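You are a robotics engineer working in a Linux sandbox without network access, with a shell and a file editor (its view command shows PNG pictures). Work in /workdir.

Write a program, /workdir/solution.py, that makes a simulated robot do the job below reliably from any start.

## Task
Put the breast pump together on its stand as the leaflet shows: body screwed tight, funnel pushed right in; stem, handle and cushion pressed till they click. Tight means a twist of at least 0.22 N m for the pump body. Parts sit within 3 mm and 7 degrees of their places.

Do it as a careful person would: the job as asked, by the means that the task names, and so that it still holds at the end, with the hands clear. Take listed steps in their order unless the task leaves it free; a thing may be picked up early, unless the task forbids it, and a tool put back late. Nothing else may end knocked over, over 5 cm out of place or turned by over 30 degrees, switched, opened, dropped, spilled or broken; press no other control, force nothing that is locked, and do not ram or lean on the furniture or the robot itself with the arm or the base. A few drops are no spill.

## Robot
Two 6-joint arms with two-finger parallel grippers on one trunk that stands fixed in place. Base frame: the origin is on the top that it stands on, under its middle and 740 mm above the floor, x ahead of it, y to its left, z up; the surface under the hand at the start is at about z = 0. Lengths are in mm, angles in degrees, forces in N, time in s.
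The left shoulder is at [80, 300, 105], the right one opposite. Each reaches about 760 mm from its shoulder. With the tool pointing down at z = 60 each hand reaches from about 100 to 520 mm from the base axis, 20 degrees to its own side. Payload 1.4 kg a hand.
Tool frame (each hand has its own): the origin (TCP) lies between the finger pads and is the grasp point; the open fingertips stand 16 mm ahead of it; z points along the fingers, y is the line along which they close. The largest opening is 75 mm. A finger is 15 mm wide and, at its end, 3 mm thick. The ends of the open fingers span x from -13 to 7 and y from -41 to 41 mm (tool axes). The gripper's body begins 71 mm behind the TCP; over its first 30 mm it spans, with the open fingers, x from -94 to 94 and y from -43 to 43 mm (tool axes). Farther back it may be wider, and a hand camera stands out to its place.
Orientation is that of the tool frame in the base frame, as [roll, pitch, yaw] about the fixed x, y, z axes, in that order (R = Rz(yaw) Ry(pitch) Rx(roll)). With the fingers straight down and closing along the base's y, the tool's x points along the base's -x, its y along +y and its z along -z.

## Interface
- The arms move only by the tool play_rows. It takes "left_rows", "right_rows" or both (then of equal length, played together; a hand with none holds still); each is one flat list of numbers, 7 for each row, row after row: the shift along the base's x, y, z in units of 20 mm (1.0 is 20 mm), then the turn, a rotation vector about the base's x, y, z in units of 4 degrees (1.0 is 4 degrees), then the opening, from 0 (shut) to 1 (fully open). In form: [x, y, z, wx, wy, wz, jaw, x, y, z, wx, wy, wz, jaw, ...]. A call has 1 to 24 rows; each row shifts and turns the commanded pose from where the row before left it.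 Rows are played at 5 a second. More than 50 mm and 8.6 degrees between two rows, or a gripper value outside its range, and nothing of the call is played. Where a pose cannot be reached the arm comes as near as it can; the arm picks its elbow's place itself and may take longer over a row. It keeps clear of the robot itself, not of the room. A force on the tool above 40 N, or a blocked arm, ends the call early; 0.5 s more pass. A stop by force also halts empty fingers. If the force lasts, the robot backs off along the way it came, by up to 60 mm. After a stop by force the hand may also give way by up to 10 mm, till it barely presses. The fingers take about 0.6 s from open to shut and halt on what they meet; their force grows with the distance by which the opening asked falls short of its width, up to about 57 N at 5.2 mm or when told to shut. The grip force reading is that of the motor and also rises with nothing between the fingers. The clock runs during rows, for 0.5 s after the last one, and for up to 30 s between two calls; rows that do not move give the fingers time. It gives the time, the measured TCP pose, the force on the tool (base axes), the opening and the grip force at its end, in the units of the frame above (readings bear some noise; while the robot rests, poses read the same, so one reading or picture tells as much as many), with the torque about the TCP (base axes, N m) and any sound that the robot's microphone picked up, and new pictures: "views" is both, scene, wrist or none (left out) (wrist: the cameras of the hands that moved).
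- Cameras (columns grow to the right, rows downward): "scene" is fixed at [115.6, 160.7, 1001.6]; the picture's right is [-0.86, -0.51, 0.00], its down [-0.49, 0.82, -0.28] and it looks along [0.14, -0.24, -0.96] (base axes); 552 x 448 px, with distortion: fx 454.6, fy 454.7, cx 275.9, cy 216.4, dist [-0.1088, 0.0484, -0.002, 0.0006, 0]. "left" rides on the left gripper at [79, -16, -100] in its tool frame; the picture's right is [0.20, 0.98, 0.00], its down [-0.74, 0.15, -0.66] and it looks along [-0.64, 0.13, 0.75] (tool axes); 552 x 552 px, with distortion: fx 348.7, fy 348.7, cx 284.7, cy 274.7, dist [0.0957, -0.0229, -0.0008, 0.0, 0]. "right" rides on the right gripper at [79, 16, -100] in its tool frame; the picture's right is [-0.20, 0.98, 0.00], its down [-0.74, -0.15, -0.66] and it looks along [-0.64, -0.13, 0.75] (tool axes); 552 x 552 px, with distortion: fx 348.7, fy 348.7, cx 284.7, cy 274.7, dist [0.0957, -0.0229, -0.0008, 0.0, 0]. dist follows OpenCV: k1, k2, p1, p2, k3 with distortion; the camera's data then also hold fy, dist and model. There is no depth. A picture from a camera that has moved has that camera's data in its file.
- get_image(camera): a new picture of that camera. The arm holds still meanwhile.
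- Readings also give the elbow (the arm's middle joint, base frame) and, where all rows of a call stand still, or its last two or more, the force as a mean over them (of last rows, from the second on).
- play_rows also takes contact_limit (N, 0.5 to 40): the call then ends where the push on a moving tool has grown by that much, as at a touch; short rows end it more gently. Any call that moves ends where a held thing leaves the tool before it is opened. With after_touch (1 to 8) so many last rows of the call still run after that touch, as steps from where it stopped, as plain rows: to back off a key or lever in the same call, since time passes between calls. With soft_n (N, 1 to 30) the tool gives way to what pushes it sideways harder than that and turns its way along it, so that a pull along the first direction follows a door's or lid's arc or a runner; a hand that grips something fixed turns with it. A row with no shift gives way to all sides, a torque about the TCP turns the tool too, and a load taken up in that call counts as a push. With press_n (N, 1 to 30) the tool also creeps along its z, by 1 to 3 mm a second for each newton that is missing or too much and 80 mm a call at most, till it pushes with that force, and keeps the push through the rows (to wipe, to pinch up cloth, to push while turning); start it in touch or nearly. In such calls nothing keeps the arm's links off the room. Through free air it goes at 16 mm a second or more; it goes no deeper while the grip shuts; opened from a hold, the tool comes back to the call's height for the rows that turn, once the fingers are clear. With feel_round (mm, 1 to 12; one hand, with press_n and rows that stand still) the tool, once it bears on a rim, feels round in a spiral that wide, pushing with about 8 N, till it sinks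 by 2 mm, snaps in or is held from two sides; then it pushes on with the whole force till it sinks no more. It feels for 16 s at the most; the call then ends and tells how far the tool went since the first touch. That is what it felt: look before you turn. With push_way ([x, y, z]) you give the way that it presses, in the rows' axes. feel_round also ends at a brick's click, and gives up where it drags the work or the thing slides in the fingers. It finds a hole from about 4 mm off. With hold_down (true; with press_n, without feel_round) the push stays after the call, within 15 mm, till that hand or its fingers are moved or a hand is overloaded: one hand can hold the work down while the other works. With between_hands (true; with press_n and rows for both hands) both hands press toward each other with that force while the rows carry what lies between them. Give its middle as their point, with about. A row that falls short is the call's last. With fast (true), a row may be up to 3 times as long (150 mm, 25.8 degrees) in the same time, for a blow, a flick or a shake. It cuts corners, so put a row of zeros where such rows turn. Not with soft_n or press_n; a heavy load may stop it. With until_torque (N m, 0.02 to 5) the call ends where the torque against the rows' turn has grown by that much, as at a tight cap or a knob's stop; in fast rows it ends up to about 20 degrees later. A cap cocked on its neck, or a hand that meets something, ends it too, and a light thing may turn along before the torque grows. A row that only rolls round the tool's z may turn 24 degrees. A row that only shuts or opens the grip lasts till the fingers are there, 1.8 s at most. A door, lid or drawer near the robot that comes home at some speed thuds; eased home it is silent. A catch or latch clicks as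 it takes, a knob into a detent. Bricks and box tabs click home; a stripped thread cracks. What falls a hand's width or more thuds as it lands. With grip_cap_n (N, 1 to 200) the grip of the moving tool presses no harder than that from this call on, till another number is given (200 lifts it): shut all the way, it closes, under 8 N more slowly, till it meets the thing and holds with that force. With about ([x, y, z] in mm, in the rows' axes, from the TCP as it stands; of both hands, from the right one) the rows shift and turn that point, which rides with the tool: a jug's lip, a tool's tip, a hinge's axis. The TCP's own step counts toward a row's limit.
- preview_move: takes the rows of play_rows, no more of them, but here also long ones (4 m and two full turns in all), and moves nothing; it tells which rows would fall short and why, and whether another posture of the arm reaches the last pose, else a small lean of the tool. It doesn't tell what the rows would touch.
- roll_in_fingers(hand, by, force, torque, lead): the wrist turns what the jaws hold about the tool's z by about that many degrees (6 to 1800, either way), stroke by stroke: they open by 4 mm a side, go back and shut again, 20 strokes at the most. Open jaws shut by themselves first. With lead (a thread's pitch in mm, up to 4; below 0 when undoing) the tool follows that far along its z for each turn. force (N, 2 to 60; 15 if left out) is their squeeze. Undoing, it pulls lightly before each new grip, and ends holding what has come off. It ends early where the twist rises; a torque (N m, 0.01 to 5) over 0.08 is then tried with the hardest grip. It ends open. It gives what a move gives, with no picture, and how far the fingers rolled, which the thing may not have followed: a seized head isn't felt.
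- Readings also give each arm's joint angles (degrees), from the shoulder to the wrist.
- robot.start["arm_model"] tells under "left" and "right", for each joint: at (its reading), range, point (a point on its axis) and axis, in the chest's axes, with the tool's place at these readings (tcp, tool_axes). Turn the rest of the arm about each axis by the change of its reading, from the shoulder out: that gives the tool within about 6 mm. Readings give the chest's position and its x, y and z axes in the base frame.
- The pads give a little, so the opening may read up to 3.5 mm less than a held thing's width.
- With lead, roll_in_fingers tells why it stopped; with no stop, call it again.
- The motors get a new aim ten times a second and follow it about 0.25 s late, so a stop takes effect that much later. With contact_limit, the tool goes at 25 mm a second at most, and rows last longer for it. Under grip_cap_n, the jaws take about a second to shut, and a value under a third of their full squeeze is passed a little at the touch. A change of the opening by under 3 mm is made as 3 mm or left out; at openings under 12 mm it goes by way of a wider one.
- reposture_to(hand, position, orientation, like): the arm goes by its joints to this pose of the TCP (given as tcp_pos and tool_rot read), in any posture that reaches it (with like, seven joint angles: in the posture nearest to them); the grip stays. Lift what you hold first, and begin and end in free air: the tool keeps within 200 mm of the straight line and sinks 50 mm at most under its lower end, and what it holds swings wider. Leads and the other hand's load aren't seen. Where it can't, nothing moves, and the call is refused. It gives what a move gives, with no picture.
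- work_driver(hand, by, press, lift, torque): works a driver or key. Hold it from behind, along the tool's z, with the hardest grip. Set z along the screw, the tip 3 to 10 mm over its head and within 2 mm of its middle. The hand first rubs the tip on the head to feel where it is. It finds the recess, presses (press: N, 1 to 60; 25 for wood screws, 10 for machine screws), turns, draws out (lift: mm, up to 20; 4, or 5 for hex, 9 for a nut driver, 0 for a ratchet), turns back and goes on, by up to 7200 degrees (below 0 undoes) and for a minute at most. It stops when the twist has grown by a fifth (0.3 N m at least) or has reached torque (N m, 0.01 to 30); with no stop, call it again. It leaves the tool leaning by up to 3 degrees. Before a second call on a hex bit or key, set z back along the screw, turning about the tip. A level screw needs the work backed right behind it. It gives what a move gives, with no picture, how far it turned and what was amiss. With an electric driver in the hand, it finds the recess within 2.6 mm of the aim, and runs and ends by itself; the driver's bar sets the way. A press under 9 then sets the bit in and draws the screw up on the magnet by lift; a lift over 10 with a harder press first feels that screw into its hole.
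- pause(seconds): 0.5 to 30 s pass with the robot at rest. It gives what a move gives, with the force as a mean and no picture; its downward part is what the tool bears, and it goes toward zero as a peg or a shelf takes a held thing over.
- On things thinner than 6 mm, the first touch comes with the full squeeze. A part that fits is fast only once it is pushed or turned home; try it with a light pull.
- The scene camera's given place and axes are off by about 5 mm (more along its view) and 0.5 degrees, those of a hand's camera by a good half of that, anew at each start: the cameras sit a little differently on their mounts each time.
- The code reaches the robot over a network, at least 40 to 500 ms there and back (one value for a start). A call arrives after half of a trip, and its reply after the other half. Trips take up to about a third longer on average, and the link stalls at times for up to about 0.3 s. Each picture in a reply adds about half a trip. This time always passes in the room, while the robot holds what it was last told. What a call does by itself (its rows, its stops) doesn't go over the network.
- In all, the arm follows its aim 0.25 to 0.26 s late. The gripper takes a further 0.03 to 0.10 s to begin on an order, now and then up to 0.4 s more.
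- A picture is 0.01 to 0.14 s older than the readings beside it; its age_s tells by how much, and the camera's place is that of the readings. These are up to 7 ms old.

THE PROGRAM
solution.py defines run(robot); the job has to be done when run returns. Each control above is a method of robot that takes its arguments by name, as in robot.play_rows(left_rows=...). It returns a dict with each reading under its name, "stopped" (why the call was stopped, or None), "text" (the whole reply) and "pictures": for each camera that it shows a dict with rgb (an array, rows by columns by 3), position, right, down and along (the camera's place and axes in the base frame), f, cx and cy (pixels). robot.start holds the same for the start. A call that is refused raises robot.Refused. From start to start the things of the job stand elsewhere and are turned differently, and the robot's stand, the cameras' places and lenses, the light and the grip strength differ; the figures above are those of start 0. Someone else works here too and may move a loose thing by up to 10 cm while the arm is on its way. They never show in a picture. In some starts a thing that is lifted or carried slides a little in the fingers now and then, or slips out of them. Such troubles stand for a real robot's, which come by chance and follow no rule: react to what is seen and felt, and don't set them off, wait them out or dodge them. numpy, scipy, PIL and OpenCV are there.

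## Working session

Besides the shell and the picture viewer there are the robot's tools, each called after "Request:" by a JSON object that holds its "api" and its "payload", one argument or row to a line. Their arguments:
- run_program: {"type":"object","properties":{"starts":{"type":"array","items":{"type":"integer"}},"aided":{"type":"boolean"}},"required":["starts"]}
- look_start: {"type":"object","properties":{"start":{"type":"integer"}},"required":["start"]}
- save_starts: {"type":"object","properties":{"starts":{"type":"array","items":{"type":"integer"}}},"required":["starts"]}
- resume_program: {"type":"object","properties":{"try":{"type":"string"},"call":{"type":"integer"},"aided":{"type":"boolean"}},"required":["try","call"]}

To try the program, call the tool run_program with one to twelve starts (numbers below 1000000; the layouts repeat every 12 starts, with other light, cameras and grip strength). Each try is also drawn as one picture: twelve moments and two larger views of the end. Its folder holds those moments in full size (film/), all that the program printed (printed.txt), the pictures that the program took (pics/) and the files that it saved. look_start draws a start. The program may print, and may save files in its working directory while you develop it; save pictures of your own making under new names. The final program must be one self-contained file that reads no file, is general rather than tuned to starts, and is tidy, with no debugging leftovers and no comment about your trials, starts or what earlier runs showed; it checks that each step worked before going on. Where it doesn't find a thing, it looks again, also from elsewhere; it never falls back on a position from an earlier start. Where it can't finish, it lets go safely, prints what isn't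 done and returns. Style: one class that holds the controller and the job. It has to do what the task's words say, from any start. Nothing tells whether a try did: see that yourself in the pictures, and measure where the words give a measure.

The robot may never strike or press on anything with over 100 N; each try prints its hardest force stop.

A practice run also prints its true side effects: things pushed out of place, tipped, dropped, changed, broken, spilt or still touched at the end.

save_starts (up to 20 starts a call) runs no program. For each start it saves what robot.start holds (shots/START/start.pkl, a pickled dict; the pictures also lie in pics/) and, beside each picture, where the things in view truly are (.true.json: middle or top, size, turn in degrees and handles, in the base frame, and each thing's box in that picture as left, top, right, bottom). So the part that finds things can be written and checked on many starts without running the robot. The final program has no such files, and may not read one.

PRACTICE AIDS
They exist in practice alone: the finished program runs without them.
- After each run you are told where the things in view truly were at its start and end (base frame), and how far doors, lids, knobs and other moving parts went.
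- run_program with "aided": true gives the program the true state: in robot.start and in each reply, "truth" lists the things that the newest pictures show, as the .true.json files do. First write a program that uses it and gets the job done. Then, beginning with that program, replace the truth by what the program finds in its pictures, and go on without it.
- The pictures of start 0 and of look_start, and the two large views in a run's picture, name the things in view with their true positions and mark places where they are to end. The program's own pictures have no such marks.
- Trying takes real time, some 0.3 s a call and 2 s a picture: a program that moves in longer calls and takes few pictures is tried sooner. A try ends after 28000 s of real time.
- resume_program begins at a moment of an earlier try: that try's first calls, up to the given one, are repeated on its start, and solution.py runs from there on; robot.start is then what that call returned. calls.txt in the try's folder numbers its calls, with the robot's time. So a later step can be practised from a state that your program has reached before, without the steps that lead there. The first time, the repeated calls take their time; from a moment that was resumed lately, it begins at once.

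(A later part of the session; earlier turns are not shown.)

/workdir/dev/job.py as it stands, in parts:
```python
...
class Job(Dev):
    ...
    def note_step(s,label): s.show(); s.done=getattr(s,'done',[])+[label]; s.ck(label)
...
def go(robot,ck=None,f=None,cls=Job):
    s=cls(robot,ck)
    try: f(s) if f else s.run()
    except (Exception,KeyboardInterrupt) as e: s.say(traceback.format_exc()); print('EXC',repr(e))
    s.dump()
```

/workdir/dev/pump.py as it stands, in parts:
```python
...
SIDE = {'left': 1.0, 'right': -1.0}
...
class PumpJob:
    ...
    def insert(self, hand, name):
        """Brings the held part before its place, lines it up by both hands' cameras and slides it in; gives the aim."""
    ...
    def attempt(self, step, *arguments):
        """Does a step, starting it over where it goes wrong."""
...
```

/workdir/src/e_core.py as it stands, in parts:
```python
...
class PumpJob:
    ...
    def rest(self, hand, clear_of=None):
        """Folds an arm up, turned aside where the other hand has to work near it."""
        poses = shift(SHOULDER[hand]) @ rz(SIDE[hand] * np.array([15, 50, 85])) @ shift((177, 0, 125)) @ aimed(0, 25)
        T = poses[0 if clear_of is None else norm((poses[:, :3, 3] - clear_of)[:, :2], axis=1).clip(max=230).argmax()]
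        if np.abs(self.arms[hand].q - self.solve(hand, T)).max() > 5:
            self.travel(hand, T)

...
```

```bash
cd /workdir; cat dev/harness.py dev/job.py dev/full.py dev/build.sh dev/lg.sh dev/ed.py; cat solution.py
```

```text
import sys, pickle, time, os, traceback
sys.path.insert(0,'/workdir/dev')
import pump
from pump import *
np.set_printoptions(precision=1,suppress=True,linewidth=200)
NAME={'stand':'pump stand','bottle':'milk collecting bottle','body':'pump body','valve':'duckbill valve','diaphragm':'pump diaphragm','stem':'pull stem','funnel':'pump funnel','cushion':'funnel cushion','handle':'pump handle','grey tray':'grey drying tray','blue tray':'blue drying tray','leaflet':'breast pump leaflet'}
MID={'stand':(0,0,12),'bottle':(0,0,48),'body':(-10.8,0,47),'valve':(0,0,18.5),'diaphragm':(0,0,15),'stem':(0,0,16.5),'funnel':(0,0,35),'cushion':(0,0,14.5),'handle':(22.5,0,-30),'grey tray':(0,0,15.5),'blue tray':(0,0,53),'leaflet':(0,0,132.5)}
def truth_of(L,name):
    for t in L.get('truth',[]) or []:
        if t['name']==NAME[name]: return t
def truepose(t,name):
    c=np.array(t['centre'],float); c[2]=t['foot_top_z'][0]+t['size'][2]/2
    return shift(c)@rz(t['yaw'])@shift(-np.array(MID[name]))
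def draw(view,items,size=300,pad=15):
    ls=[outline(view,s,C,cv,step=1.5) for s,C,cv in items]
    px=np.concatenate([l.pixels for l in ls])
    if not len(px): return np.zeros((50,50,3),np.uint8)
    lo=np.maximum(px.min(0)-pad,0).astype(int); hi=(px.max(0)+pad).astype(int)
    crop=view.rgb[lo[1]:hi[1],lo[0]:hi[0]]; z=size/max(crop.shape[:2])
    im=cv2.resize(crop,None,fx=z,fy=z,interpolation=cv2.INTER_CUBIC)
    for j,l in enumerate(ls):
        for p in ((l.pixels-lo+.5)*z-.5).round().astype(int):
            if 0<=p[1]<im.shape[0] and 0<=p[0]<im.shape[1]: im[p[1],p[0]]=[(255,0,0),(0,0,255),(0,200,0)][j%3]
    return np.ascontiguousarray(im[::-1,::-1]) if view.rgb.shape[0]==552 else im
def tile(ims,path,width=1500):
    rows=[[]]; w=0
    for im in ims:
        if w+im.shape[1]>width and rows[-1]: rows.append([]); w=0
        rows[-1].append(im); w+=im.shape[1]
    W=max(sum(i.shape[1] for i in r) for r in rows); out=np.zeros((sum(max(i.shape[0] for i in r) for r in rows),W,3),np.uint8); y=0
    for r in rows:
        x=0
        for i in r: out[y:y+i.shape[0],x:x+i.shape[1]]=i; x+=i.shape[1]
        y+=max(i.shape[0] for i in r)
    cv2.imwrite(path,out[...,::-1])
_mv=pump.make_view
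def make_view(p):
    v=_mv(p); v.rgb=np.asarray(p['rgb']); return v
pump.make_view=make_view
class Dev(PumpJob):
    verbose=False
    def __init__(s,robot,ck=None):
        s.n=0; s.last=robot.start; s.out=open('log.txt','w',buffering=1); s.calls=[('start',{},s.strip(robot.start))]; s.truth={}
        s.note(robot.start); os.makedirs('fits',exist_ok=True)
        if ck: s.__dict__.update(pickle.load(open(ck,'rb'))); s.robot=robot
        else: super().__init__(robot)
    def strip(s,L): return {k:({c:{a:b for a,b in p.items() if a!='rgb'} for c,p in v.items()} if k=='pictures' else v) for k,v in L.items()}
    def note(s,L):
        for n in NAME:
            t=truth_of(L,n)
            if t: s.truth[n]=t
    def say(s,*a): print(f'[{s.n}]',*a,file=s.out)
    def ck(s,tag=''):
        pickle.dump({k:v for k,v in s.__dict__.items() if k not in('robot','out','last','calls')},open(f'ck{s.n}.pkl','wb')); s.say('CHECKPOINT',tag,'cpu',round(time.process_time()))
    def dump(s): pickle.dump(s.calls,open('calls.pkl','wb'))
    def call(s,control,**a):
        s.n+=1; L=s.last=super().call(control,**a); s.calls.append((control,a,s.strip(L))); s.note(L)
        extra=[l for l in L['text'].split('\n') if l.strip() and not l.startswith(('time','left_','right_','chest','left joints','right joints','stops so far'))] if control!='get_image' else []
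        if extra or L['stopped']: s.say('  !',control,L['stopped'],extra)
        return L
    def tr(s,name):
        t=truth_of(s.last,name)
        if not t: return ''
        T=s.where(name); return f"true {t['centre']} z{t['foot_top_z']} t{t['tilt']} y{t['yaw']:.0f} err {apply(T,MID[name])-t['centre']} t{angle_between(T[:3,2],UP):.1f} y{heading(T[:3,0]):.0f}"
    def brief(s,name):
        t=truth_of(s.last,name)
        return f"e{apply(s.where(name),MID[name])-t['centre']} t{t['tilt']}" if t else ''
    def fit(s,view,name,*a,**k):
        C=s.relative(name,view.camera)[0]; f=super().fit(view,name,*a,**k)
        if f is None: s.say('   ',view.camera[:5],name,'hidden'); return f
        m=SKINS[name].mean(0); d0,d1=norm(apply(C,m)),norm(apply(f.pose,m))
        s.say('   ',view.camera[:5],name,f'q{f.quality:.2f} s{f.shown:.2f} sur{f.surprise:.0f}',to_vector(inv(C)@f.pose),f'd{d0:.0f} r{d1-d0:.1f}',s.brief(name))
        im=draw(view,[(s.shape(name),f.pose,s.cover(view,name))]); cv2.putText(im,f'{s.n} {name[:5]} {f.quality:.2f}',(2,12),0,.45,(255,255,0)); cv2.imwrite(f'fits/{s.n:03d}_{name.replace(" ","")}.png',im[...,::-1])
        return f
    def take_in(s,view,name,fit):
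        super().take_in(view,name,fit); t=s.tr(name)
        if t and s.verbose: s.say('        ',t)
    def seed(s):
        for n,t in s.truth.items():
            loose=(.15,.15,5 if n in('body','handle','grey tray','blue tray','leaflet') else .5,4,4,.5)
            s.put(n,None,truepose(t,n),scatter(loose))
from harness import *
class Job(Dev):
    def rec(s,h,T,F,holder=None,H=None):
        a=s.arms[h]; s.say(f'F{F}','F',a.force,[float(x) for x in a.torque],'off',(s.where(h)-T)[:3,3],to_vector(s.where(h)@inv(T))[:3],'gap',a.gap,*(['| H',s.arms[holder].force,(s.where(holder)-H)[:3,3]] if holder else []))
    screwed=0.0
    def note(s,*a):
        if isinstance(a[0],dict): return super().note(a[0])
        with np.printoptions(precision=2): s.say(*a)
    def rec_in(s,h,name,goal): s.say('in',name,goal,np.array(s.offset(name)),'F',s.arms[h].force,'gap',s.arms[h].gap)
    def note_turn(s,goals,costs,goal): s.say('TURN',goals.round(),costs,round(goal))
    def note_place(s,name,*a): s.say('PLACE',name,a[0],np.array(a[1:]),s.tr(name))
    def note_trouble(s,t): s.say('TROUBLE',t,[(f.name,f.lineno) for f in traceback.extract_tb(t.__traceback__)][1:]); print('trouble:',t)
    def note_step(s,label): s.show(); s.done=getattr(s,'done',[])+[label]; s.ck(label)
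    def show(s,*names):
        if 'truth' not in s.robot.start: return
        s.call('get_image',camera='scene')
        s.say('   TRUE',*[f"{n} {t['centre']} t{t['tilt']} y{t['yaw']:.0f} |" for n in names or ['stand']+s.seated for t in [truth_of(s.last,n)] if t])
    def grasp(s,name,grip,height):
        s.say('GRASP',name,grip.hand,f'cost {grip.cost:.1f} lean {angle_between(grip.pose[:3,2],-UP):.0f}',getattr(grip,'angle',''))
        try: super().grasp(name,grip,height)
        finally: s.say('   gap',s.arms[grip.hand].gap)
    def note_find(s,view,name,fits):
        t=truth_of(s.last,name); cam=s.where(view.camera); m=np.array([f.merit for f in fits])
        if not len(fits): return
        if not t: return s.say('  find',view.camera[:5],name,f'unlisted {m.max():.2f}')
        e=np.array([norm(apply(cam@f.pose,MID[name])[:2]-t['centre'][:2]) for f in fits]); ok=e<(60 if name in('leaflet',*TRAYS) else 40)
        s.say('  find',view.camera[:5],name,f"{m[ok].max(initial=0):.2f}/{m[~ok].max(initial=0):.2f}")
    def accept(s,view,name,fit):
        super().accept(view,name,fit)
        if fit.merit>0 and not getattr(s,'plan',0): s.say('FOUND',name,view.camera[:5],f'{fit.merit:.2f}',s.where(name)[:3,3],s.tr(name))
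    def imagined(s):
        p=super().imagined(); p.plan=1; return p
    def search(s,view):
        super().search(view); im=view.rgb.copy()
        for k in s.things():
            for p in outline(view,SHAPES[k],s.relative(k,view.camera)[0],s.cover(view,k)).pixels.round().astype(int): im[p[1],p[0]]=(255,0,0)
        cv2.imwrite(f'fits/{s.n:03d}_search.png',im[...,::-1])
def go(robot,ck=None,f=None,cls=Job):
    s=cls(robot,ck)
    try: f(s) if f else s.run()
    except (Exception,KeyboardInterrupt) as e: s.say(traceback.format_exc()); print('EXC',repr(e))
    s.dump()
import sys; sys.path.insert(0,'/workdir/dev')
from job import *
def run(robot): go(robot)
cd /workdir/src && cat [a-z]_*.py > /workdir/dev/pump.py
# usage: lg.sh run from to [grep -v pattern]
awk -v a=$2 -v b=$3 '{ if (match($0,/^\[[0-9]+\]/)) n=substr($0,2,RLENGTH-2)+0; if (n>=a && n<=b) print }' /workdir/runs/$1*/log.txt | grep -v -E "${4:-hidden}" | sed -E 's/ +/ /g; s/\[ /[/g; s/\.0\b//g' | cut -c1-${W:-200}
c,d,e,f,g=['/workdir/src/'+x for x in('c_things.py','d_pictures.py','e_core.py','f_search.py','g_job.py')]
def sub(f,a,b):
    s=open(f).read(); assert s.count(a)==1,(f,a,s.count(a)); open(f,'w').write(s.replace(a,b))
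def span(f,a,b,new):
    s=open(f).read(); i=s.index(a); j=s.index(b,i+1) if b else len(s); open(f,'w').write(s[:i]+new+s[j:])
import sys; sys.path.insert(0,'/workdir/dev')
from job import *
def run(robot): go(robot)
```

```bash
cd /workdir; ls runs/039_start47 runs/039_start52; grep CHECKPOINT runs/039_start47/log.txt runs/039_start52/log.txt; sh dev/build.sh
cat > solution.py <<'E'
import sys; sys.path.insert(0,'/workdir/dev')
from job import *
def f(s):
    for n in ('funnel','cushion'):
        s.attempt(s.mount,n); s.note_step(n)
    s.attempt(s.straighten); s.note_step('end')
    for h in SIDE: s.rest(h)
def run(robot): go(robot, ck='/workdir/runs/039_start47/ck397.pkl', f=f)
E
```

```text
runs/039_start47:
calls.pkl
calls.txt
ck112.pkl
ck249.pkl
ck266.pkl
ck306.pkl
ck352.pkl
ck397.pkl
ck40.pkl
ck449.pkl
ck81.pkl
film
film.png
fits
log.txt
pics
printed.txt
solution.py

runs/039_start52:
calls.pkl
calls.txt
ck169.pkl
ck204.pkl
ck33.pkl
ck344.pkl
ck360.pkl
ck392.pkl
ck432.pkl
ck481.pkl
ck555.pkl
ck614.pkl
ck619.pkl
film
film.png
fits
log.txt
pics
printed.txt
solution.py
runs/039_start47/log.txt:[40] CHECKPOINT bottle in place cpu 14
runs/039_start47/log.txt:[81] CHECKPOINT valve in place cpu 21
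runs/039_start47/log.txt:[112] CHECKPOINT body in place cpu 24
runs/039_start47/log.txt:[249] CHECKPOINT body tight cpu 32
runs/039_start47/log.txt:[266] CHECKPOINT port turned to the hands cpu 36
runs/039_start47/log.txt:[306] CHECKPOINT diaphragm in place cpu 40
runs/039_start47/log.txt:[352] CHECKPOINT stem in place cpu 44
runs/039_start47/log.txt:[397] CHECKPOINT handle in place cpu 48
runs/039_start47/log.txt:[449] CHECKPOINT funnel in place cpu 54
runs/039_start52/log.txt:[33] CHECKPOINT bottle in place cpu 10
runs/039_start52/log.txt:[169] CHECKPOINT valve in place cpu 74
runs/039_start52/log.txt:[204] CHECKPOINT body in place cpu 77
runs/039_start52/log.txt:[344] CHECKPOINT body tight cpu 89
runs/039_start52/log.txt:[360] CHECKPOINT port turned to the hands cpu 93
runs/039_start52/log.txt:[392] CHECKPOINT diaphragm in place cpu 96
runs/039_start52/log.txt:[432] CHECKPOINT stem in place cpu 101
runs/039_start52/log.txt:[481] CHECKPOINT handle in place cpu 105
runs/039_start52/log.txt:[555] CHECKPOINT funnel in place cpu 115
runs/039_start52/log.txt:[614] CHECKPOINT cushion in place cpu 122
runs/039_start52/log.txt:[619] CHECKPOINT pump upright cpu 123
```

Request:
{"api": "resume_program", "payload": {
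  "try": "039_start47",
  "call": 397,
  "aided": true
}}

```text
start 47: the program ran to its end; ended at 1093 s after 191 calls; force stops 1, the hardest at 40 N; side effects: pump funnel is still touched; pump cushion is still touched; picture: runs/040_start47/film.png
truly, at the start (base frame, mm): pump stand middle [415.0, 212.0, 12.0], turned 157.0 degrees; milk collecting bottle middle [405.0, 380.0, 52.0], turned -90.0 degrees; duckbill valve middle [299.0, 247.0, 19.0], turned -48.0 degrees; pump diaphragm middle [218.0, -12.0, 15.0], turned -143.0 degrees; pump funnel middle [359.0, -121.0, 39.0], turned -82.0 degrees; pump body middle [395.0, 485.0, 51.0], turned -90.0 degrees; pull stem middle [291.0, -188.0, 21.0], turned -82.0 degrees; pump handle middle [431.0, -184.0, 56.0], turned -82.0 degrees; funnel cushion middle [360.0, -224.0, 19.0], turned -82.0 degrees; blue drying tray middle [361.0, -173.0, 53.0], turned -82.0 degrees; grey drying tray middle [350.0, 440.0, 16.0], turned -90.0 degrees; yellow whale t-shirt middle [604.0, -247.0, 33.0], its own corners (two of the hem, then the upper outer ends) [[692.0, -212.0, 13.0], [610.0, -207.0, 2.0], [527.0, -179.0, 4.0], [639.0, -339.0, 1.0]], the middle of its top edge [523.0, -285.0, 6.0], 21% lying open; breast pump leaflet middle [622.0, 123.0, 133.0], turned -94.0 degrees; folded blue t-shirt middle [594.0, 544.0, 30.0], turned 91.0 degrees; folded grey t-shirt middle [598.0, 551.0, 10.0], turned 89.0 degrees
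truly, at the end (base frame, mm): pump stand middle [414.0, 219.0, 12.0], turned 157.0 degrees; milk collecting bottle middle [414.0, 219.0, 53.0], turned -175.0 degrees; pump funnel middle [402.0, 171.0, 166.0], turned -35.0 degrees; pump body middle [411.0, 211.0, 136.0], turned 77.0 degrees; pull stem middle [413.0, 222.0, 202.0], turned -21.0 degrees; pump handle middle [418.0, 243.0, 145.0], turned 78.0 degrees; funnel cushion middle [393.0, 139.0, 185.0], turned -145.0 degrees; breast pump leaflet middle [622.0, 123.0, 133.0], turned -94.0 degrees; blue drying tray middle [369.0, -168.0, 53.0], turned -83.0 degrees; grey drying tray middle [350.0, 440.0, 16.0], turned -90.0 degrees
trouble: the cushion has got away
trouble: the cushion did not click
trouble: the cushion is not where it was
trouble: the left arm was stopped on its way
EXC Trouble('the left arm was stopped on its way')
```

```bash
cd /workdir; W=190 sh dev/lg.sh 040_start47 397 700 | head -230
```

```text
[398] scene grey tray q0.67 s0.71 sur1 [0.4 0. 0.1 0.3 -0.1 0.9] d1468 r-1 e[0.2 -1.9 -1.6] t0
[398] scene blue tray q0.61 s0.61 sur2 [0.6 -0.1 -0.3 -0.5 -1. 1.8] d1429 r-2.1 e[3.6 -2.7 1.2] t0
[401] right funnel q0.71 s0.90 sur5 [-1.1 0.3 -0. 0.3 -6.1 -0.2] d194 r-3.2 e[2.9 -2.7 0.8] t0
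[401] GRASP funnel right cost 0.7 lean 7 
[403] right funnel q0.63 s0.94 sur9 [-0.4 -0.3 -0.2 -1.8 -1.4 0.7] d177 r-1 e[-0.5 -3.6 0.4] t0
[406] right funnel q0.70 s0.92 sur5 [-0.4 0.2 0.5 -1. -1.3 -0.3] d152 r-0.3 e[-0.9 -2.6 0.3] t0
[408] gap 59.5
[410] right funnel q0.65 s0.97 sur1 [-0.4 0.1 0.1 -0.4 -1. 0.3] d148 r-0.6 e[-0.8 -2.1 -0.2] t0
[412] right body q0.74 s0.63 sur4 [-0.3 -0.1 1.1 0.2 0.5 0.4] d238 r-0.1 e[4.2 1. -2.1] t0
[412] right funnel q0.64 s0.96 sur0 [0.2 -0.1 -0.6 -0. 0.1 0.1] d148 r-0.1 e[3.1 -0.7 -2.1] t55
[414] left body q0.62 s0.60 sur9 [-0.5 0.3 0.7 -3.1 -0.8 0.6] d223 r0.3 e[4.2 1.1 -2.1] t0
[414] left handle q0.51 s0.80 sur6 [-1.4 0.8 -0.5 -0.6 -0.3 -0.2] d200 r0.6 e[4.4 0.9 -1.6] t0
[414] left funnel q0.54 s0.77 sur6 [0.3 0.8 0.1 -0.5 1.9 -1.7] d221 r-0.4 e[2.9 -0.9 -2.3] t55
[417] right body q0.69 s0.63 sur3 [-0.2 -0.4 0.8 0.7 -0.5 -0.2] d230 r0.5 e[3.4 -0.3 -2. ] t0
[417] right handle q0.78 s0.32 sur1 [0. -0.2 0.3 0. 0.2 -0.5] d248 r0 e[4.2 0. -1.8] t0
[417] right funnel q0.63 s0.96 sur2 [0. 0. -0.4 0. -0.7 0.9] d149 r-1.1 e[4. -0.2 -2.7] t55
[418] left body q0.62 s0.62 sur3 [-0.2 0.1 0.8 -0.2 0.4 0.3] d223 r-0.5 e[3.5 -0.4 -2. ] t0
[418] left handle q0.52 s0.80 sur3 [-1. 0.3 -0.5 -0.1 -0.1 -0.1] d200 r0.4 e[4.2 0.1 -1.8] t0
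[418] left funnel q0.50 s0.78 sur2 [0.6 0.2 -0. -0.2 0.6 0. ] d219 r-0.1 e[3.9 -0.2 -2.7] t55
[421] right body q0.68 s0.68 sur4 [-0.3 -0.3 0.9 1.1 0.2 -0.2] d221 r0.8 e[3.5 -0.4 -2. ] t0
[421] right funnel q0.64 s0.91 sur2 [-0. -0.1 -0.3 0.1 -0.8 0.9] d149 r-1.1 e[3.3 -0.3 -2.5] t55
[422] left body q0.63 s0.57 sur0 [0.1 0.3 0.3 -0. 0.1 0. ] d223 r-0 e[3.1 -0.4 -2. ] t0
[422] left handle q0.52 s0.81 sur3 [-1. 0.3 -0.4 0.1 -0.1 -0.1] d200 r0.3 e[4. 0.2 -1.9] t0
[422] left funnel q0.46 s0.73 sur2 [0.1 -0. -0.1 -0.6 0.6 -0.7] d218 r-0.8 e[3.2 -0.3 -2.5] t55
[422] left funnel q0.59 s0.70 sur1 [0.2 1.2 -0.1 -3.3 1. -1. ] d218 r-2.6 e[3.2 -0.3 -2.5] t55
[422] in funnel 18 [1.3 18.5 1.3] F [-2.4 -2.6 -1.6] gap 59.5
[422] GRASP handle left cost 2.5 lean 49 
[424] left handle q0.43 s0.61 sur8 [-1.2 0.4 1.4 0.9 -0.1 0.1] d139 r-0.7 e[4.1 0.2 -1.9] t0
[424] left handle q0.44 s0.61 sur3 [-1.2 0.4 1.7 1.2 0. 0.2] d139 r-1 e[4.1 0.2 -1.9] t0
[424] left handle q0.44 s0.62 sur0 [-1.2 0.5 1.8 1.3 0.1 0.3] d139 r-1.2 e[4.1 0.2 -1.9] t0
[428] left handle q0.45 s0.68 sur2 [-0. 0.7 0.2 -0.3 -0.5 0.4] d129 r0.5 e[4.2 0.2 -2. ] t0
[428] left handle q0.46 s0.69 sur1 [-0.5 0.9 0.3 -0.3 -0.5 0.6] d129 r0.4 e[4.2 0.2 -2. ] t0
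[428] left handle q0.51 s0.67 sur0 [0.1 0.4 2.2 -2.1 -6.5 0.1] d129 r5.8 e[4.2 0.2 -2. ] t0
[430] gap 49.2
[432] F4 F [1.1 -0.8 1.9] [-0.01, 0.05, 0.04] off [0.3 0.9 -1.4] [0. -0.1 -0.1] gap 59.5 | H [-1.3 -0.1 0.8] [-0.7 -1.3 -0.6]
[433] F4 F [-2.2 -3.6 0.6] [0.04, 0.02, -0.01] off [0.5 2. -2.4] [-0.1 -0.2 0.1] gap 59.5 | H [-1. 0.4 0.1] [-0.7 -1.3 -0.6]
[434] F4 F [-2.3 -4. -0.9] [0.01, 0.04, 0.01] off [0.7 2.5 -2.7] [-0. -0.2 0.1] gap 59.5 | H [-1.9 0.8 0.7] [-0.6 -1.2 -0.7]
[435] F8 F [-2. -5.3 2.4] [0.04, 0.02, 0.06] off [0.5 3.2 -4. ] [-0.1 -0.1 0.1] gap 59.5 | H [4.7 3.8 2.1] [-1.4 -1.5 -1.4]
[436] F12 F [-2.4 -7.6 7. ] [-0.02, 0.06, 0.09] off [0.7 3.3 -5.1] [-0.2 -0.1 0.1] gap 59.5 | H [-0.4 3.3 2.6] [-1.8 -1.9 -1.9]
[437] F16 F [-7. -12.2 7.3] [0.12, -0.01, 0.14] off [0.8 3.5 -5.6] [-0.5 0.1 0.3] gap 59.5 | H [4.4 8.4 5.8] [-2.9 -2.2 -2.3]
[438] F19 F [-8.2 -14.7 8.7] [0.16, -0.03, 0.14] off [0.8 3.5 -6.1] [-0.7 0.3 0.3] gap 59.5 | H [1.3 8. 2.6] [-3.6 -2.7 -2.5]
[439] F22 F [-7.3 -17.9 13.9] [0.12, 0.03, 0.15] off [0.8 3.8 -6.8] [-0.6 0.4 0.2] gap 59.5 | H [4.7 11.3 8.2] [-3.6 -3.1 -2.7]
[440] F24 F [-10.1 -19.5 10.8] [0.14, 0.07, 0.13] off [0.5 4. -7. ] [-0.6 0.4 0.5] gap 59.5 | H [4.9 11.4 6.5] [-4. -3.1 -2.8]
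[441] F26 F [-7.4 -19.8 17.4] [0.25, 0.01, 0.14] off [0.8 3.9 -7.3] [-0.7 0.4 0.5] gap 59.5 | H [3.7 12.1 9.8] [-3.6 -3.4 -2.9]
[447] right body q0.68 s0.47 sur5 [-0.1 -0.5 0.5 0.9 -2. 0.6] d229 r0.6 e[2.4 -1.1 -2. ] t0
[447] right funnel q0.59 s0.93 sur6 [1.8 0.9 -0. 4.3 -0.6 1.3] d173 r-2.5 e[2.9 2.1 1.3] t57
[447] PLACE funnel True [2.5 1.4 3. ] true [394, 165, 164] z[112, 217] t57 y-38 err [4.7 -1.6 -1.2] t57.3 y-41
[448] TRUE stand [415, 213, 12] t0 y157 | bottle [415, 214, 53] t0 y176 | body [411, 204, 136] t0 y67 | stem [414, 214, 201] t0 y-31 | handle [423, 234, 145] t0 y68 | funnel [394, 165, 164] 
[448] CHECKPOINT funnel cpu 9
[449] scene stand q0.68 s0.59 sur0 [0.1 -0.1 -0. -0.4 -0.1 0.1] d1440 r-0.2 e[1.6 -0.8 -1.5] t0
[449] scene grey tray q0.59 s0.65 sur0 [0.2 0.3 0.1 0.4 -0.1 0.7] d1468 r-0.8 e[-0.1 -1.6 -1.5] t0
[449] scene blue tray q0.65 s0.61 sur2 [0.6 -0. 0.5 -0.1 -0.2 1.3] d1428 r-1.3 e[1.9 -2.5 0.8] t0
[452] right cushion q0.78 s0.94 sur8 [-1.3 0.5 -0.4 -1.6 -6.3 0.6] d194 r-4.3 e[0.8 -2.4 0.7] t0
[452] GRASP cushion right cost 0.8 lean 7 
[454] right cushion q0.71 s0.93 sur5 [-0.8 0.2 0.2 -1.3 -0.3 1. ] d167 r-1.1 e[-3. -1.8 0.3] t0
[457] right cushion q0.67 s0.90 sur10 [-0.6 0.5 -0. -1.5 1.3 -0.4] d141 r0.9 e[-5.5 -3.3 0. ] t0
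[465] ! play_rows stopped in row 1 (right hand): the force on the tool passed its limit at 40 N (the readings are from after the stop); the commanded pose is now the measured one ['stopped i
[465] gap 59.2
[466] ! play_rows stopped in row 8 (right hand): the held thing left the tool; the commanded pose is now the measured one ['stopped in row 8 (right hand): the held thing left the tool; the c
[466] TROUBLE the cushion has got away [('mount', 1750), ('pick', 1395), ('move', 900), ('follow', 897), ('play', 872), ('lose', 883)]
[470] scene stand q0.69 s0.58 sur0 [0.1 -0.1 -0. -0.4 -0.1 0. ] d1439 r-0.2 e[1.1 -0.3 -1.5] t0
[470] scene grey tray q0.61 s0.66 sur1 [0.5 0.2 -0.1 0.3 -0.1 0.8] d1467 r-0.8 e[-0.4 -1.3 -1.4] t0
[470] scene blue tray q0.50 s0.86 sur1 [-0. -0.2 0.1 -0.5 0. 0.1] d1427 r-0.2 e[-3. -4. 0.3] t0
[470] scene stand q0.69 s0.58 sur0 [0.1 -0.1 -0. -0.4 -0.1 0. ] d1439 r-0.2 e[1.1 -0.3 -1.5] t0
[470] scene grey tray q0.61 s0.66 sur1 [0.5 0.2 -0.1 0.3 -0. 0.8] d1467 r-0.8 e[-0.4 -1.3 -1.4] t0
[470] scene blue tray q0.50 s0.86 sur1 [-0. -0.2 0.1 -0.5 0. 0.1] d1427 r-0.2 e[-3. -4. 0.3] t0
[470] find scene cushion 0.55/0.00
[470] FOUND cushion scene 0.55 [365.6 -222.9 4. ] true [364, -223, 19] z[4, 33] t0 y-85 err [1.6 0.1 -0.5] t0 y0
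[472] find right cushion 0.31/0.00
[472] find right cushion 0.28/0.00
[472] right cushion q0.81 s0.92 sur8 [0.1 1.8 0.4 -6.2 -1.9 1.9] d194 r-5.2 e[1.6 0.1 -0.5] t0
[472] GRASP cushion right cost 0.8 lean 7 
[474] right cushion q0.76 s0.91 sur2 [0.1 0.7 -0.8 -1.5 -0.1 1.6] d166 r-2 e[-1.8 -1.6 -0.4] t0
[477] right cushion q0.78 s0.90 sur4 [-0. 0.6 -0.2 0.3 1. -0.7] d142 r0.7 e[-3.2 -2.8 -0. ] t0
[485] ! play_rows stopped in row 4 (right hand): the held thing left the tool; the commanded pose is now the measured one ['stopped in row 4 (right hand): the held thing left the tool; the c
[485] gap 54.5
[487] right cushion q0.65 s0.93 sur20 [1.3 -0.4 -1.5 4.6 1.4 -3. ] d138 r5.1 e[-6. -2.2 2.5] t2
[489] right body q0.66 s0.46 sur4 [-0.4 -0.4 0.9 0.9 0.6 0.2] d241 r0.3 e[3.6 -2. -1.9] t0
[489] right funnel q0.52 s0.58 sur1 [0.4 0.3 0.1 0. -0.5 0.2] d184 r-0.6 e[4.6 -1.1 -1.4] t57
[489] right cushion q0.58 s0.92 sur11 [-0.6 -0.1 0.3 2.6 -0.3 -2.5] d139 r3.6 e[2.8 -4.6 -3.6] t56
[491] left body q0.68 s0.52 sur2 [-0.4 0.5 0.6 -0.5 -0.4 -0.3] d235 r0.2 e[3.4 -1.8 -1.8] t0
[491] left funnel q0.56 s0.82 sur1 [-0.1 -0.1 0. -0.9 0.2 0.3] d219 r-1 e[4.6 -1.1 -1.6] t57
[491] left cushion q0.46 s0.90 sur6 [-0.5 0.2 0.8 1.7 -0.8 -2.3] d216 r-0 e[3.2 -3.8 -3.1] t56
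[491] left cushion q0.52 s0.91 sur3 [-2.9 0.9 -0. 4.4 -2.3 -1.2] d216 r-0.1 e[3.2 -3.8 -3.1] t56
[498] right body q0.63 s0.51 sur4 [-0. -0.4 0.9 0.5 -0.6 0.4] d229 r0.1 e[3.2 -2.1 -1.7] t0
[498] right funnel q0.58 s0.55 sur1 [-0.1 0.5 -0.5 0. -0.4 -0.1] d172 r-0.1 e[4.5 -1.4 -1.4] t57
[498] right cushion q0.56 s0.93 sur4 [-0.2 0.2 -0.7 0.9 -0.1 -1.1] d142 r1.5 e[5.1 -2. -3. ] t57
[499] left body q0.68 s0.52 sur2 [-0.3 0.4 0.6 -0.3 -0.1 -0.3] d235 r0 e[3.4 -2.1 -1.7] t0
[499] left funnel q0.56 s0.72 sur1 [-0.1 0.2 -0. -0.7 0.1 0.3] d219 r-0.6 e[4.6 -1.4 -1.4] t57
[499] left cushion q0.56 s0.78 sur1 [-0.1 -0.1 0. 0.4 -0.2 -0.6] d216 r0 e[5.1 -1.9 -3. ] t57
[503] right body q0.56 s0.55 sur3 [-0.3 0.3 0.1 1.7 2.2 -0.1] d216 r1.6 e[3.3 -2. -1.7] t0
[503] right cushion q0.59 s0.93 sur5 [0.7 0.1 -0.3 0.9 0.2 -1.1] d142 r1.4 e[2.9 -0.5 -3.1] t57
[504] left body q0.61 s0.44 sur10 [0.4 -0. 1.2 -1. -1.2 0.4] d233 r1 e[1.5 -0.2 -1.6] t0
[504] left funnel q0.56 s0.61 sur9 [-0.8 1.1 -0.3 -0.7 1.1 0.1] d217 r0.2 e[1.6 -0.6 -1.3] t57
[504] left cushion q0.75 s0.58 sur2 [0.6 0.5 -0.1 0.4 -0.3 -0. ] d216 r0.3 e[3.1 -0.6 -3.2] t57
[504] in cushion 1 [1.4 1.1 0.4] F [-1.5 -1.6 1.1] gap 54.5
[509] right funnel q0.35 s0.27 sur22 [-1.1 1.6 -0.3 2. 1. 0.6] d169 r0.4 e[0.3 0.5 -0.9] t57
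[509] right funnel q0.36 s0.27 sur3 [-1.8 2.7 -0. 1.3 0.5 0.2] d169 r0.8 e[0.3 0.5 -0.9] t57
[509] right funnel q0.36 s0.40 sur0 [-0. -0.8 -0.8 5. -0.9 5.6] d169 r-5.3 e[0.3 0.5 -0.9] t57
[509] right cushion q0.56 s0.90 sur2 [1.8 0.2 0.1 0.9 -3.4 -1.4] d150 r2.3 e[0.1 1.5 -2.1] t57
[517] GRASP handle left cost 2.4 lean 49 
[519] left handle q0.08 s0.62 sur0 [-0. -0.2 -0.1 0.1 0.3 0. ] d138 r-0.3 e[-2.2 -15.1 -0.8] t7
[519] left handle q0.11 s0.64 sur8 [0.8 -0.5 -2.4 -1.4 -0.6 3. ] d138 r0.6 e[-2.2 -15.1 -0.8] t7
[519] left handle q0.10 s0.61 sur2 [3.1 -1.9 0.9 0.7 1.3 -0.1] d138 r-1.8 e[-2.2 -15.1 -0.8] t7
[520] left body q0.08 s0.41 sur0 [-0.1 -0.1 -0.2 -0.2 0.1 0.3] d166 r-0.1 e[-6.1 -14.4 -4.6] t7
[520] left body q0.08 s0.38 sur0 [0.2 -0.3 -1.6 0.2 -0. -0.3] d166 r0.2 e[-6.1 -14.4 -4.6] t7
[520] left body q0.57 s0.34 sur4 [1.3 6.7 5.5 9.3 -1.5 0.3] d166 r-7 e[-6.1 -14.4 -4.6] t7
[523] left handle q0.46 s0.75 sur6 [0. 1.3 0.1 0.3 0.3 2.1] d128 r-0.7 e[4. -1.9 -4.1] t7
[523] left handle q0.46 s0.75 sur3 [-0.2 1.4 0.1 0.3 0.3 2.2] d128 r-0.7 e[4. -1.9 -4.1] t7
[523] left handle q0.46 s0.76 sur2 [-0.5 1.5 0.1 0.2 0.2 2.3] d128 r-0.7 e[4. -1.9 -4.1] t7
[525] gap 49.2
[526] F4 F [-6.5 -8.5 7.8] [0.05, 0.05, 0.12] off [-0.3 1.1 -0.3] [0.2 -0.2 0.1] gap 32.8 | H [-1.3 1.3 0.6] [-0.1 -0.4 -0.2]
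[527] F4 F [-8.3 -10.3 7.8] [0.15, 0.03, 0.12] off [-0.2 1.3 -0.5] [0.2 -0.1 0.2] gap 32.8 | H [-1.1 2.2 0.6] [-0.1 -0.2 -0.2]
[528] F4 F [-7.3 -11.1 8. ] [0.09, 0.02, 0.13] off [-0.1 1.5 -0.6] [0.2 -0.1 0.2] gap 32.8 | H [-1. 2. 0.5] [-0.1 -0.1 -0.2]
[529] F8 F [-6.6 -11.9 12.7] [0.02, 0.1, 0.15] off [-1. 2.3 -1.2] [0.3 -0. 0.5] gap 32.8 | H [5.2 4.8 6.4] [-0.8 -0.2 -0.2]
[530] F12 F [-9.4 -14.2 13.3] [0.05, 0.09, 0.17] off [-1.2 2.3 -2.2] [0.2 0.1 1. ] gap 32.8 | H [5.7 10. 9.7] [-1.5 -1.1 -0.6]
[531] F16 F [-8.8 -16.4 15.2] [0.06, 0.01, 0.17] off [-1.9 2.7 -4.4] [-0.2 0.4 1.1] gap 32.8 | H [5.7 9.5 10.8] [-2.6 -1.6 -0.6]
[532] F19 F [-4.5 -4.9 9.2] [-0.05, -0.07, -0.05] off [0.3 4.5 -11.7] [-0.9 0.4 0.7] gap 32.5 | H [2.9 2.2 1. ] [-2.6 -5.4 -1.7]
[533] F22 F [-0.9 -1.4 7.6] [0.06, -0.07, 0.07] off [2.5 11.9 -14.5] [-0.1 -0.6 0.7] gap 32.8 | H [5.1 1.3 2.4] [-2.1 -9. -1.9]
[534] F24 F [-5.1 -3.4 8.1] [-0.01, -0.15, -0.02] off [5.4 17.7 -17.3] [-0.2 -0.9 1.1] gap 33 | H [4.8 1.3 5.7] [-2.9 -10. -2. ]
[535] F26 F [-7.8 -8.5 12.4] [-0.05, -0.23, -0.12] off [8.9 23.6 -19.2] [0.1 -1.1 1. ] gap 32.2 | H [5.9 2.8 3.3] [-2.6 -10.3 -2. ]
[536] F28 F [-11.4 -15.3 15.5] [-0.16, -0.25, -0.26] off [10.1 27.1 -24.2] [-0.3 -0.6 0.7] gap 32.2 | H [4.9 4.9 4.5] [-1.2 -9.7 -2.1]
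[537] F30 F [-12.3 -20.4 19.6] [-0.14, -0.27, -0.31] off [12.8 29.6 -24.8] [-0.3 -1. 0.5] gap 32.2 | H [4.6 7.9 6.1] [0.2 -8.5 -2.4]
[542] TROUBLE the cushion did not click [('mount', 1763)]
[544] ! play_rows None ['heard: thud']
[545] scene stand q0.61 s0.63 sur3 [0.1 0.1 0.7 -0.6 4.1 0. ] d1438 r0.3 e[0.4 -5.4 -1. ] t0
[545] scene grey tray q0.60 s0.63 sur0 [0.1 0.2 0.2 0.3 -0.1 0.6] d1467 r-0.7 e[-0.7 -1.4 -1.2] t0
[545] scene blue tray q0.33 s0.59 sur2 [0.1 0.2 -0.3 -0.3 0.6 0.1] d1427 r0.1 e[-7.6 -8.1 0.6] t0
[548] find right cushion 0.00/0.00
[548] right cushion q0.18 s0.92 sur22 [3.4 1.4 0.9 1.5 -13.4 2.4] d196 r-8.2 e[65.8 -26.7 169. ] t47
[548] right cushion q0.32 s0.87 sur20 [1.3 0.2 0.5 3.8 -14.6 -7.6] d196 r0.8 e[65.8 -26.7 169. ] t47
[548] right cushion q0.31 s0.87 sur12 [1.2 0.3 -0.4 3.7 -14.6 -7.5] d196 r0.7 e[65.8 -26.7 169. ] t47
[548] TROUBLE the cushion is not where it was [('mount', 1750), ('pick', 1386), ('examine', 1232), ('miss', 1271)]
[551] scene grey tray q0.62 s0.66 sur1 [0.6 0.2 -0.1 0.4 -0.1 0.8] d1467 r-0.9 e[-0.7 -1.4 -1.2] t0
[551] scene blue tray q0.34 s0.58 sur1 [0.1 0.1 -0.3 -0.4 0.5 0. ] d1427 r0.1 e[-7.6 -8.1 0.6] t0
[551] scene grey tray q0.62 s0.66 sur1 [0.6 0.2 -0.1 0.4 -0.1 0.8] d1467 r-0.9 e[-0.7 -1.4 -1.2] t0
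[551] scene blue tray q0.34 s0.58 sur1 [0.1 0.1 -0.3 -0.3 0.5 0. ] d1427 r0.1 e[-7.6 -8.1 0.6] t0
[551] scene blue tray q0.62 s0.58 sur2 [1.1 0.2 -0.3 -4.2 9. 0.7] d1427 r1.2 e[-7.6 -8.1 0.6] t0
[551] find scene stand 0.60/0.23
[551] FOUND stand scene 0.60 [414.3 218.3 -0. ] true [414, 219, 12] z[0, 24] t0 y157 err [0.3 -0.7 -0. ] t0 y0
[551] find scene cushion 0.28/0.00
[551] find scene cushion 0.68/0.12
[551] FOUND cushion scene 0.68 [331.9 176.8 7.1] true [339, 185, 19] z[-14, 52] t47 y-51 err [0.5 -1. -1.8] t46.2 y40
[554] find left cushion 0.63/0.00
[554] FOUND cushion left 0.63 [332.1 177.2 6.6] true [339, 185, 19] z[-14, 52] t47 y-51 err [0.7 -0.6 -2.4] t46.3 y40
[554] GRASP cushion left cost 8.4 lean 63 
[556] left cushion q0.61 s1.00 sur3 [0.5 0.1 0.4 1. 0.9 0.5] d159 r0.5 e[0.7 -0.6 -2.4] t47
[559] left cushion q0.52 s1.00 sur2 [-0.3 0.2 0.4 0. -0.7 -0.5] d137 r0.4 e[0.4 -0.3 -2.3] t47
[561] ! play_rows stopped in row 4 (left hand): the held thing left the tool; the commanded pose is now the measured one ['stopped in row 4 (left hand): the held thing left the tool; the com
[561] gap 46.5
[563] left cushion q0.53 s0.96 sur7 [2.3 3. -1. -3.8 3. 0.5] d136 r-3.7 e[0.4 -4.3 -1.7] t47
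[566] left funnel q0.36 s0.74 sur8 [2.9 2.5 2.8 -2.2 -8.7 9.3] d134 r-0 e[8.1 13.8 6. ] t56
[566] left funnel q0.37 s0.74 sur8 [3.1 3.7 2.5 -2.7 -8.5 9.1] d134 r0.4 e[8.1 13.8 6. ] t56
[566] left funnel q0.37 s0.73 sur2 [3.2 3.7 3.5 -2.9 -8.5 9.1] d134 r0.2 e[8.1 13.8 6. ] t56
[566] left cushion q0.45 s0.97 sur14 [1.8 1.4 -0.6 -2.6 2. -0.1] d133 r-2.6 e[5.8 0.5 -1.9] t53
[566] left cushion q0.49 s0.91 sur7 [0.2 -3.1 -4.8 0.1 -2.5 3.1] d133 r1.2 e[5.8 0.5 -1.9] t53
[568] left funnel q0.24 s0.80 sur31 [3.2 1. 6.1 -12.7 -14.7 14.6] d164 r-17.7 e[8.2 13.7 6. ] t56
[568] left funnel q0.22 s0.82 sur19 [2.1 1.1 4.2 -8.1 -14.6 12.7] d164 r-12.6 e[8.2 13.7 6. ] t56
[568] left funnel q0.18 s0.45 sur8 [17.4 -25.9 -21.7 -3.7 -5.3 1.7] d164 r-24.9 e[8.2 13.7 6. ] t56
[568] left cushion q0.56 s0.97 sur6 [0.9 0.9 0.1 -1.5 1.1 -0.2] d132 r-1.5 e[3.8 -0.2 0.5] t53
[571] right funnel q0.52 s0.33 sur3 [-3.5 1.5 0.6 2.1 7.5 -3.6] d334 r7.1 e[5.2 12.7 4.9] t54
[571] right cushion q0.53 s0.78 sur10 [0.8 0.2 -1. 1.1 -3.4 0. ] d290 r-1.3 e[5.2 1. -0.8] t54
[578] left funnel q0.60 s0.78 sur42 [1.1 -0.1 2.4 -0.6 -8.7 5.9] d132 r0.3 e[10.1 8.7 1.6] t48
[578] left funnel q0.59 s0.79 sur28 [1.1 -0.1 3. -0.6 -8.7 5.9] d132 r0.2 e[10.1 8.7 1.6] t48
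[578] left funnel q0.60 s0.78 sur1 [1. -0.1 1.7 -0.6 -8.8 5.9] d132 r0.3 e[10.1 8.7 1.6] t48
[578] left cushion q0.23 s0.63 sur3 [0.2 0.8 -0.1 -0.3 0.4 0.4] d133 r-0.1 e[5.7 -1. -2.2] t56
[578] left cushion q0.51 s0.62 sur2 [7.4 11.4 -1. -7.7 5.1 -1.6] d133 r-5.4 e[5.7 -1. -2.2] t56
[579] right body q0.58 s0.37 sur2 [0.1 -1.9 -1.6 1.6 -2.3 0.7] d391 r0.1 e[0.7 0.1 -0.5] t5
[579] right funnel q0.54 s0.55 sur2 [0.3 0.8 0.7 1.1 -0.5 -0. ] d333 r-0.3 e[2.7 0.6 0.1] t48
[579] right cushion q0.53 s0.67 sur4 [0.1 0. -0. 3.1 -1.8 2. ] d310 r-1.1 e[2.7 3.5 -0.7] t56
[583] left funnel q0.77 s0.60 sur8 [1.3 -0.4 1. -1.2 -1.3 -1.6] d124 r-1.5 e[5.5 -0. 0.3] t50
[583] left cushion q0.83 s0.32 sur5 [-0.4 -1.4 -0.5 -0.7 0.5 0.4] d131 r-1 e[5.1 1.2 -2.9] t48
[584] right body q0.59 s0.33 sur1 [-0.5 -1.4 -0. 0.8 -1. 0.4] d392 r-0.4 e[2.1 1.3 -1.2] t4
[584] right cushion q0.48 s0.78 sur0 [-0.1 -0.3 0.7 -0.2 -0.1 -0.1] d313 r-0 e[5. 1.2 -2.8] t48
[584] right cushion q0.59 s0.80 sur1 [-2.3 -4.7 -0.2 1.3 -1.7 1.1] d313 r-1.3 e[5. 1.2 -2.8] t48
[584] in cushion 1 [3.4 1. 4.1] F [2.4 -1.1 0.9] gap 55
[588] ! play_rows None ['left hand out of reach, approached as far as the arm can: row 9 (row 9: the arm would meet the other arm; short by 3 mm and 4 degrees)']
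[588] TROUBLE the left arm was stopped on its way [('mount', 1760), ('poke', 1574), ('travel', 1001)]
[588] Traceback (most recent call last):
 File "/workdir/dev/job.py", line 40, in go
 try: f(s) if f else s.run()
 ~^^^
 File "solution.py", line 5, in f
 s.attempt(s.mount,n); s.note_step(n)
 ~~~~~~~~~^^^^^^^^^^^
 File "/workdir/dev/pump.py", line 1803, in attempt
 return step(*arguments)
 File "/workdir/dev/pump.py", line 1760, in mount
 fast = self.poke(name)
 File "/workdir/dev/pump.py", line 1574, in poke
 self.travel(hand, self.seat(name) @ rise(25) @ grip.pose)
 ~~~~~~~~~~~^^^^^^^^^^^^^^^^^^^^^^^^^^^^^^^^^^^^^^^^^^^^^^
 File "/workdir/dev/pump.py", line 1001, in travel
 raise Trouble(f'the {hand} arm was stopped on its way')
pump.Trouble: the left arm was stopped on its way
```

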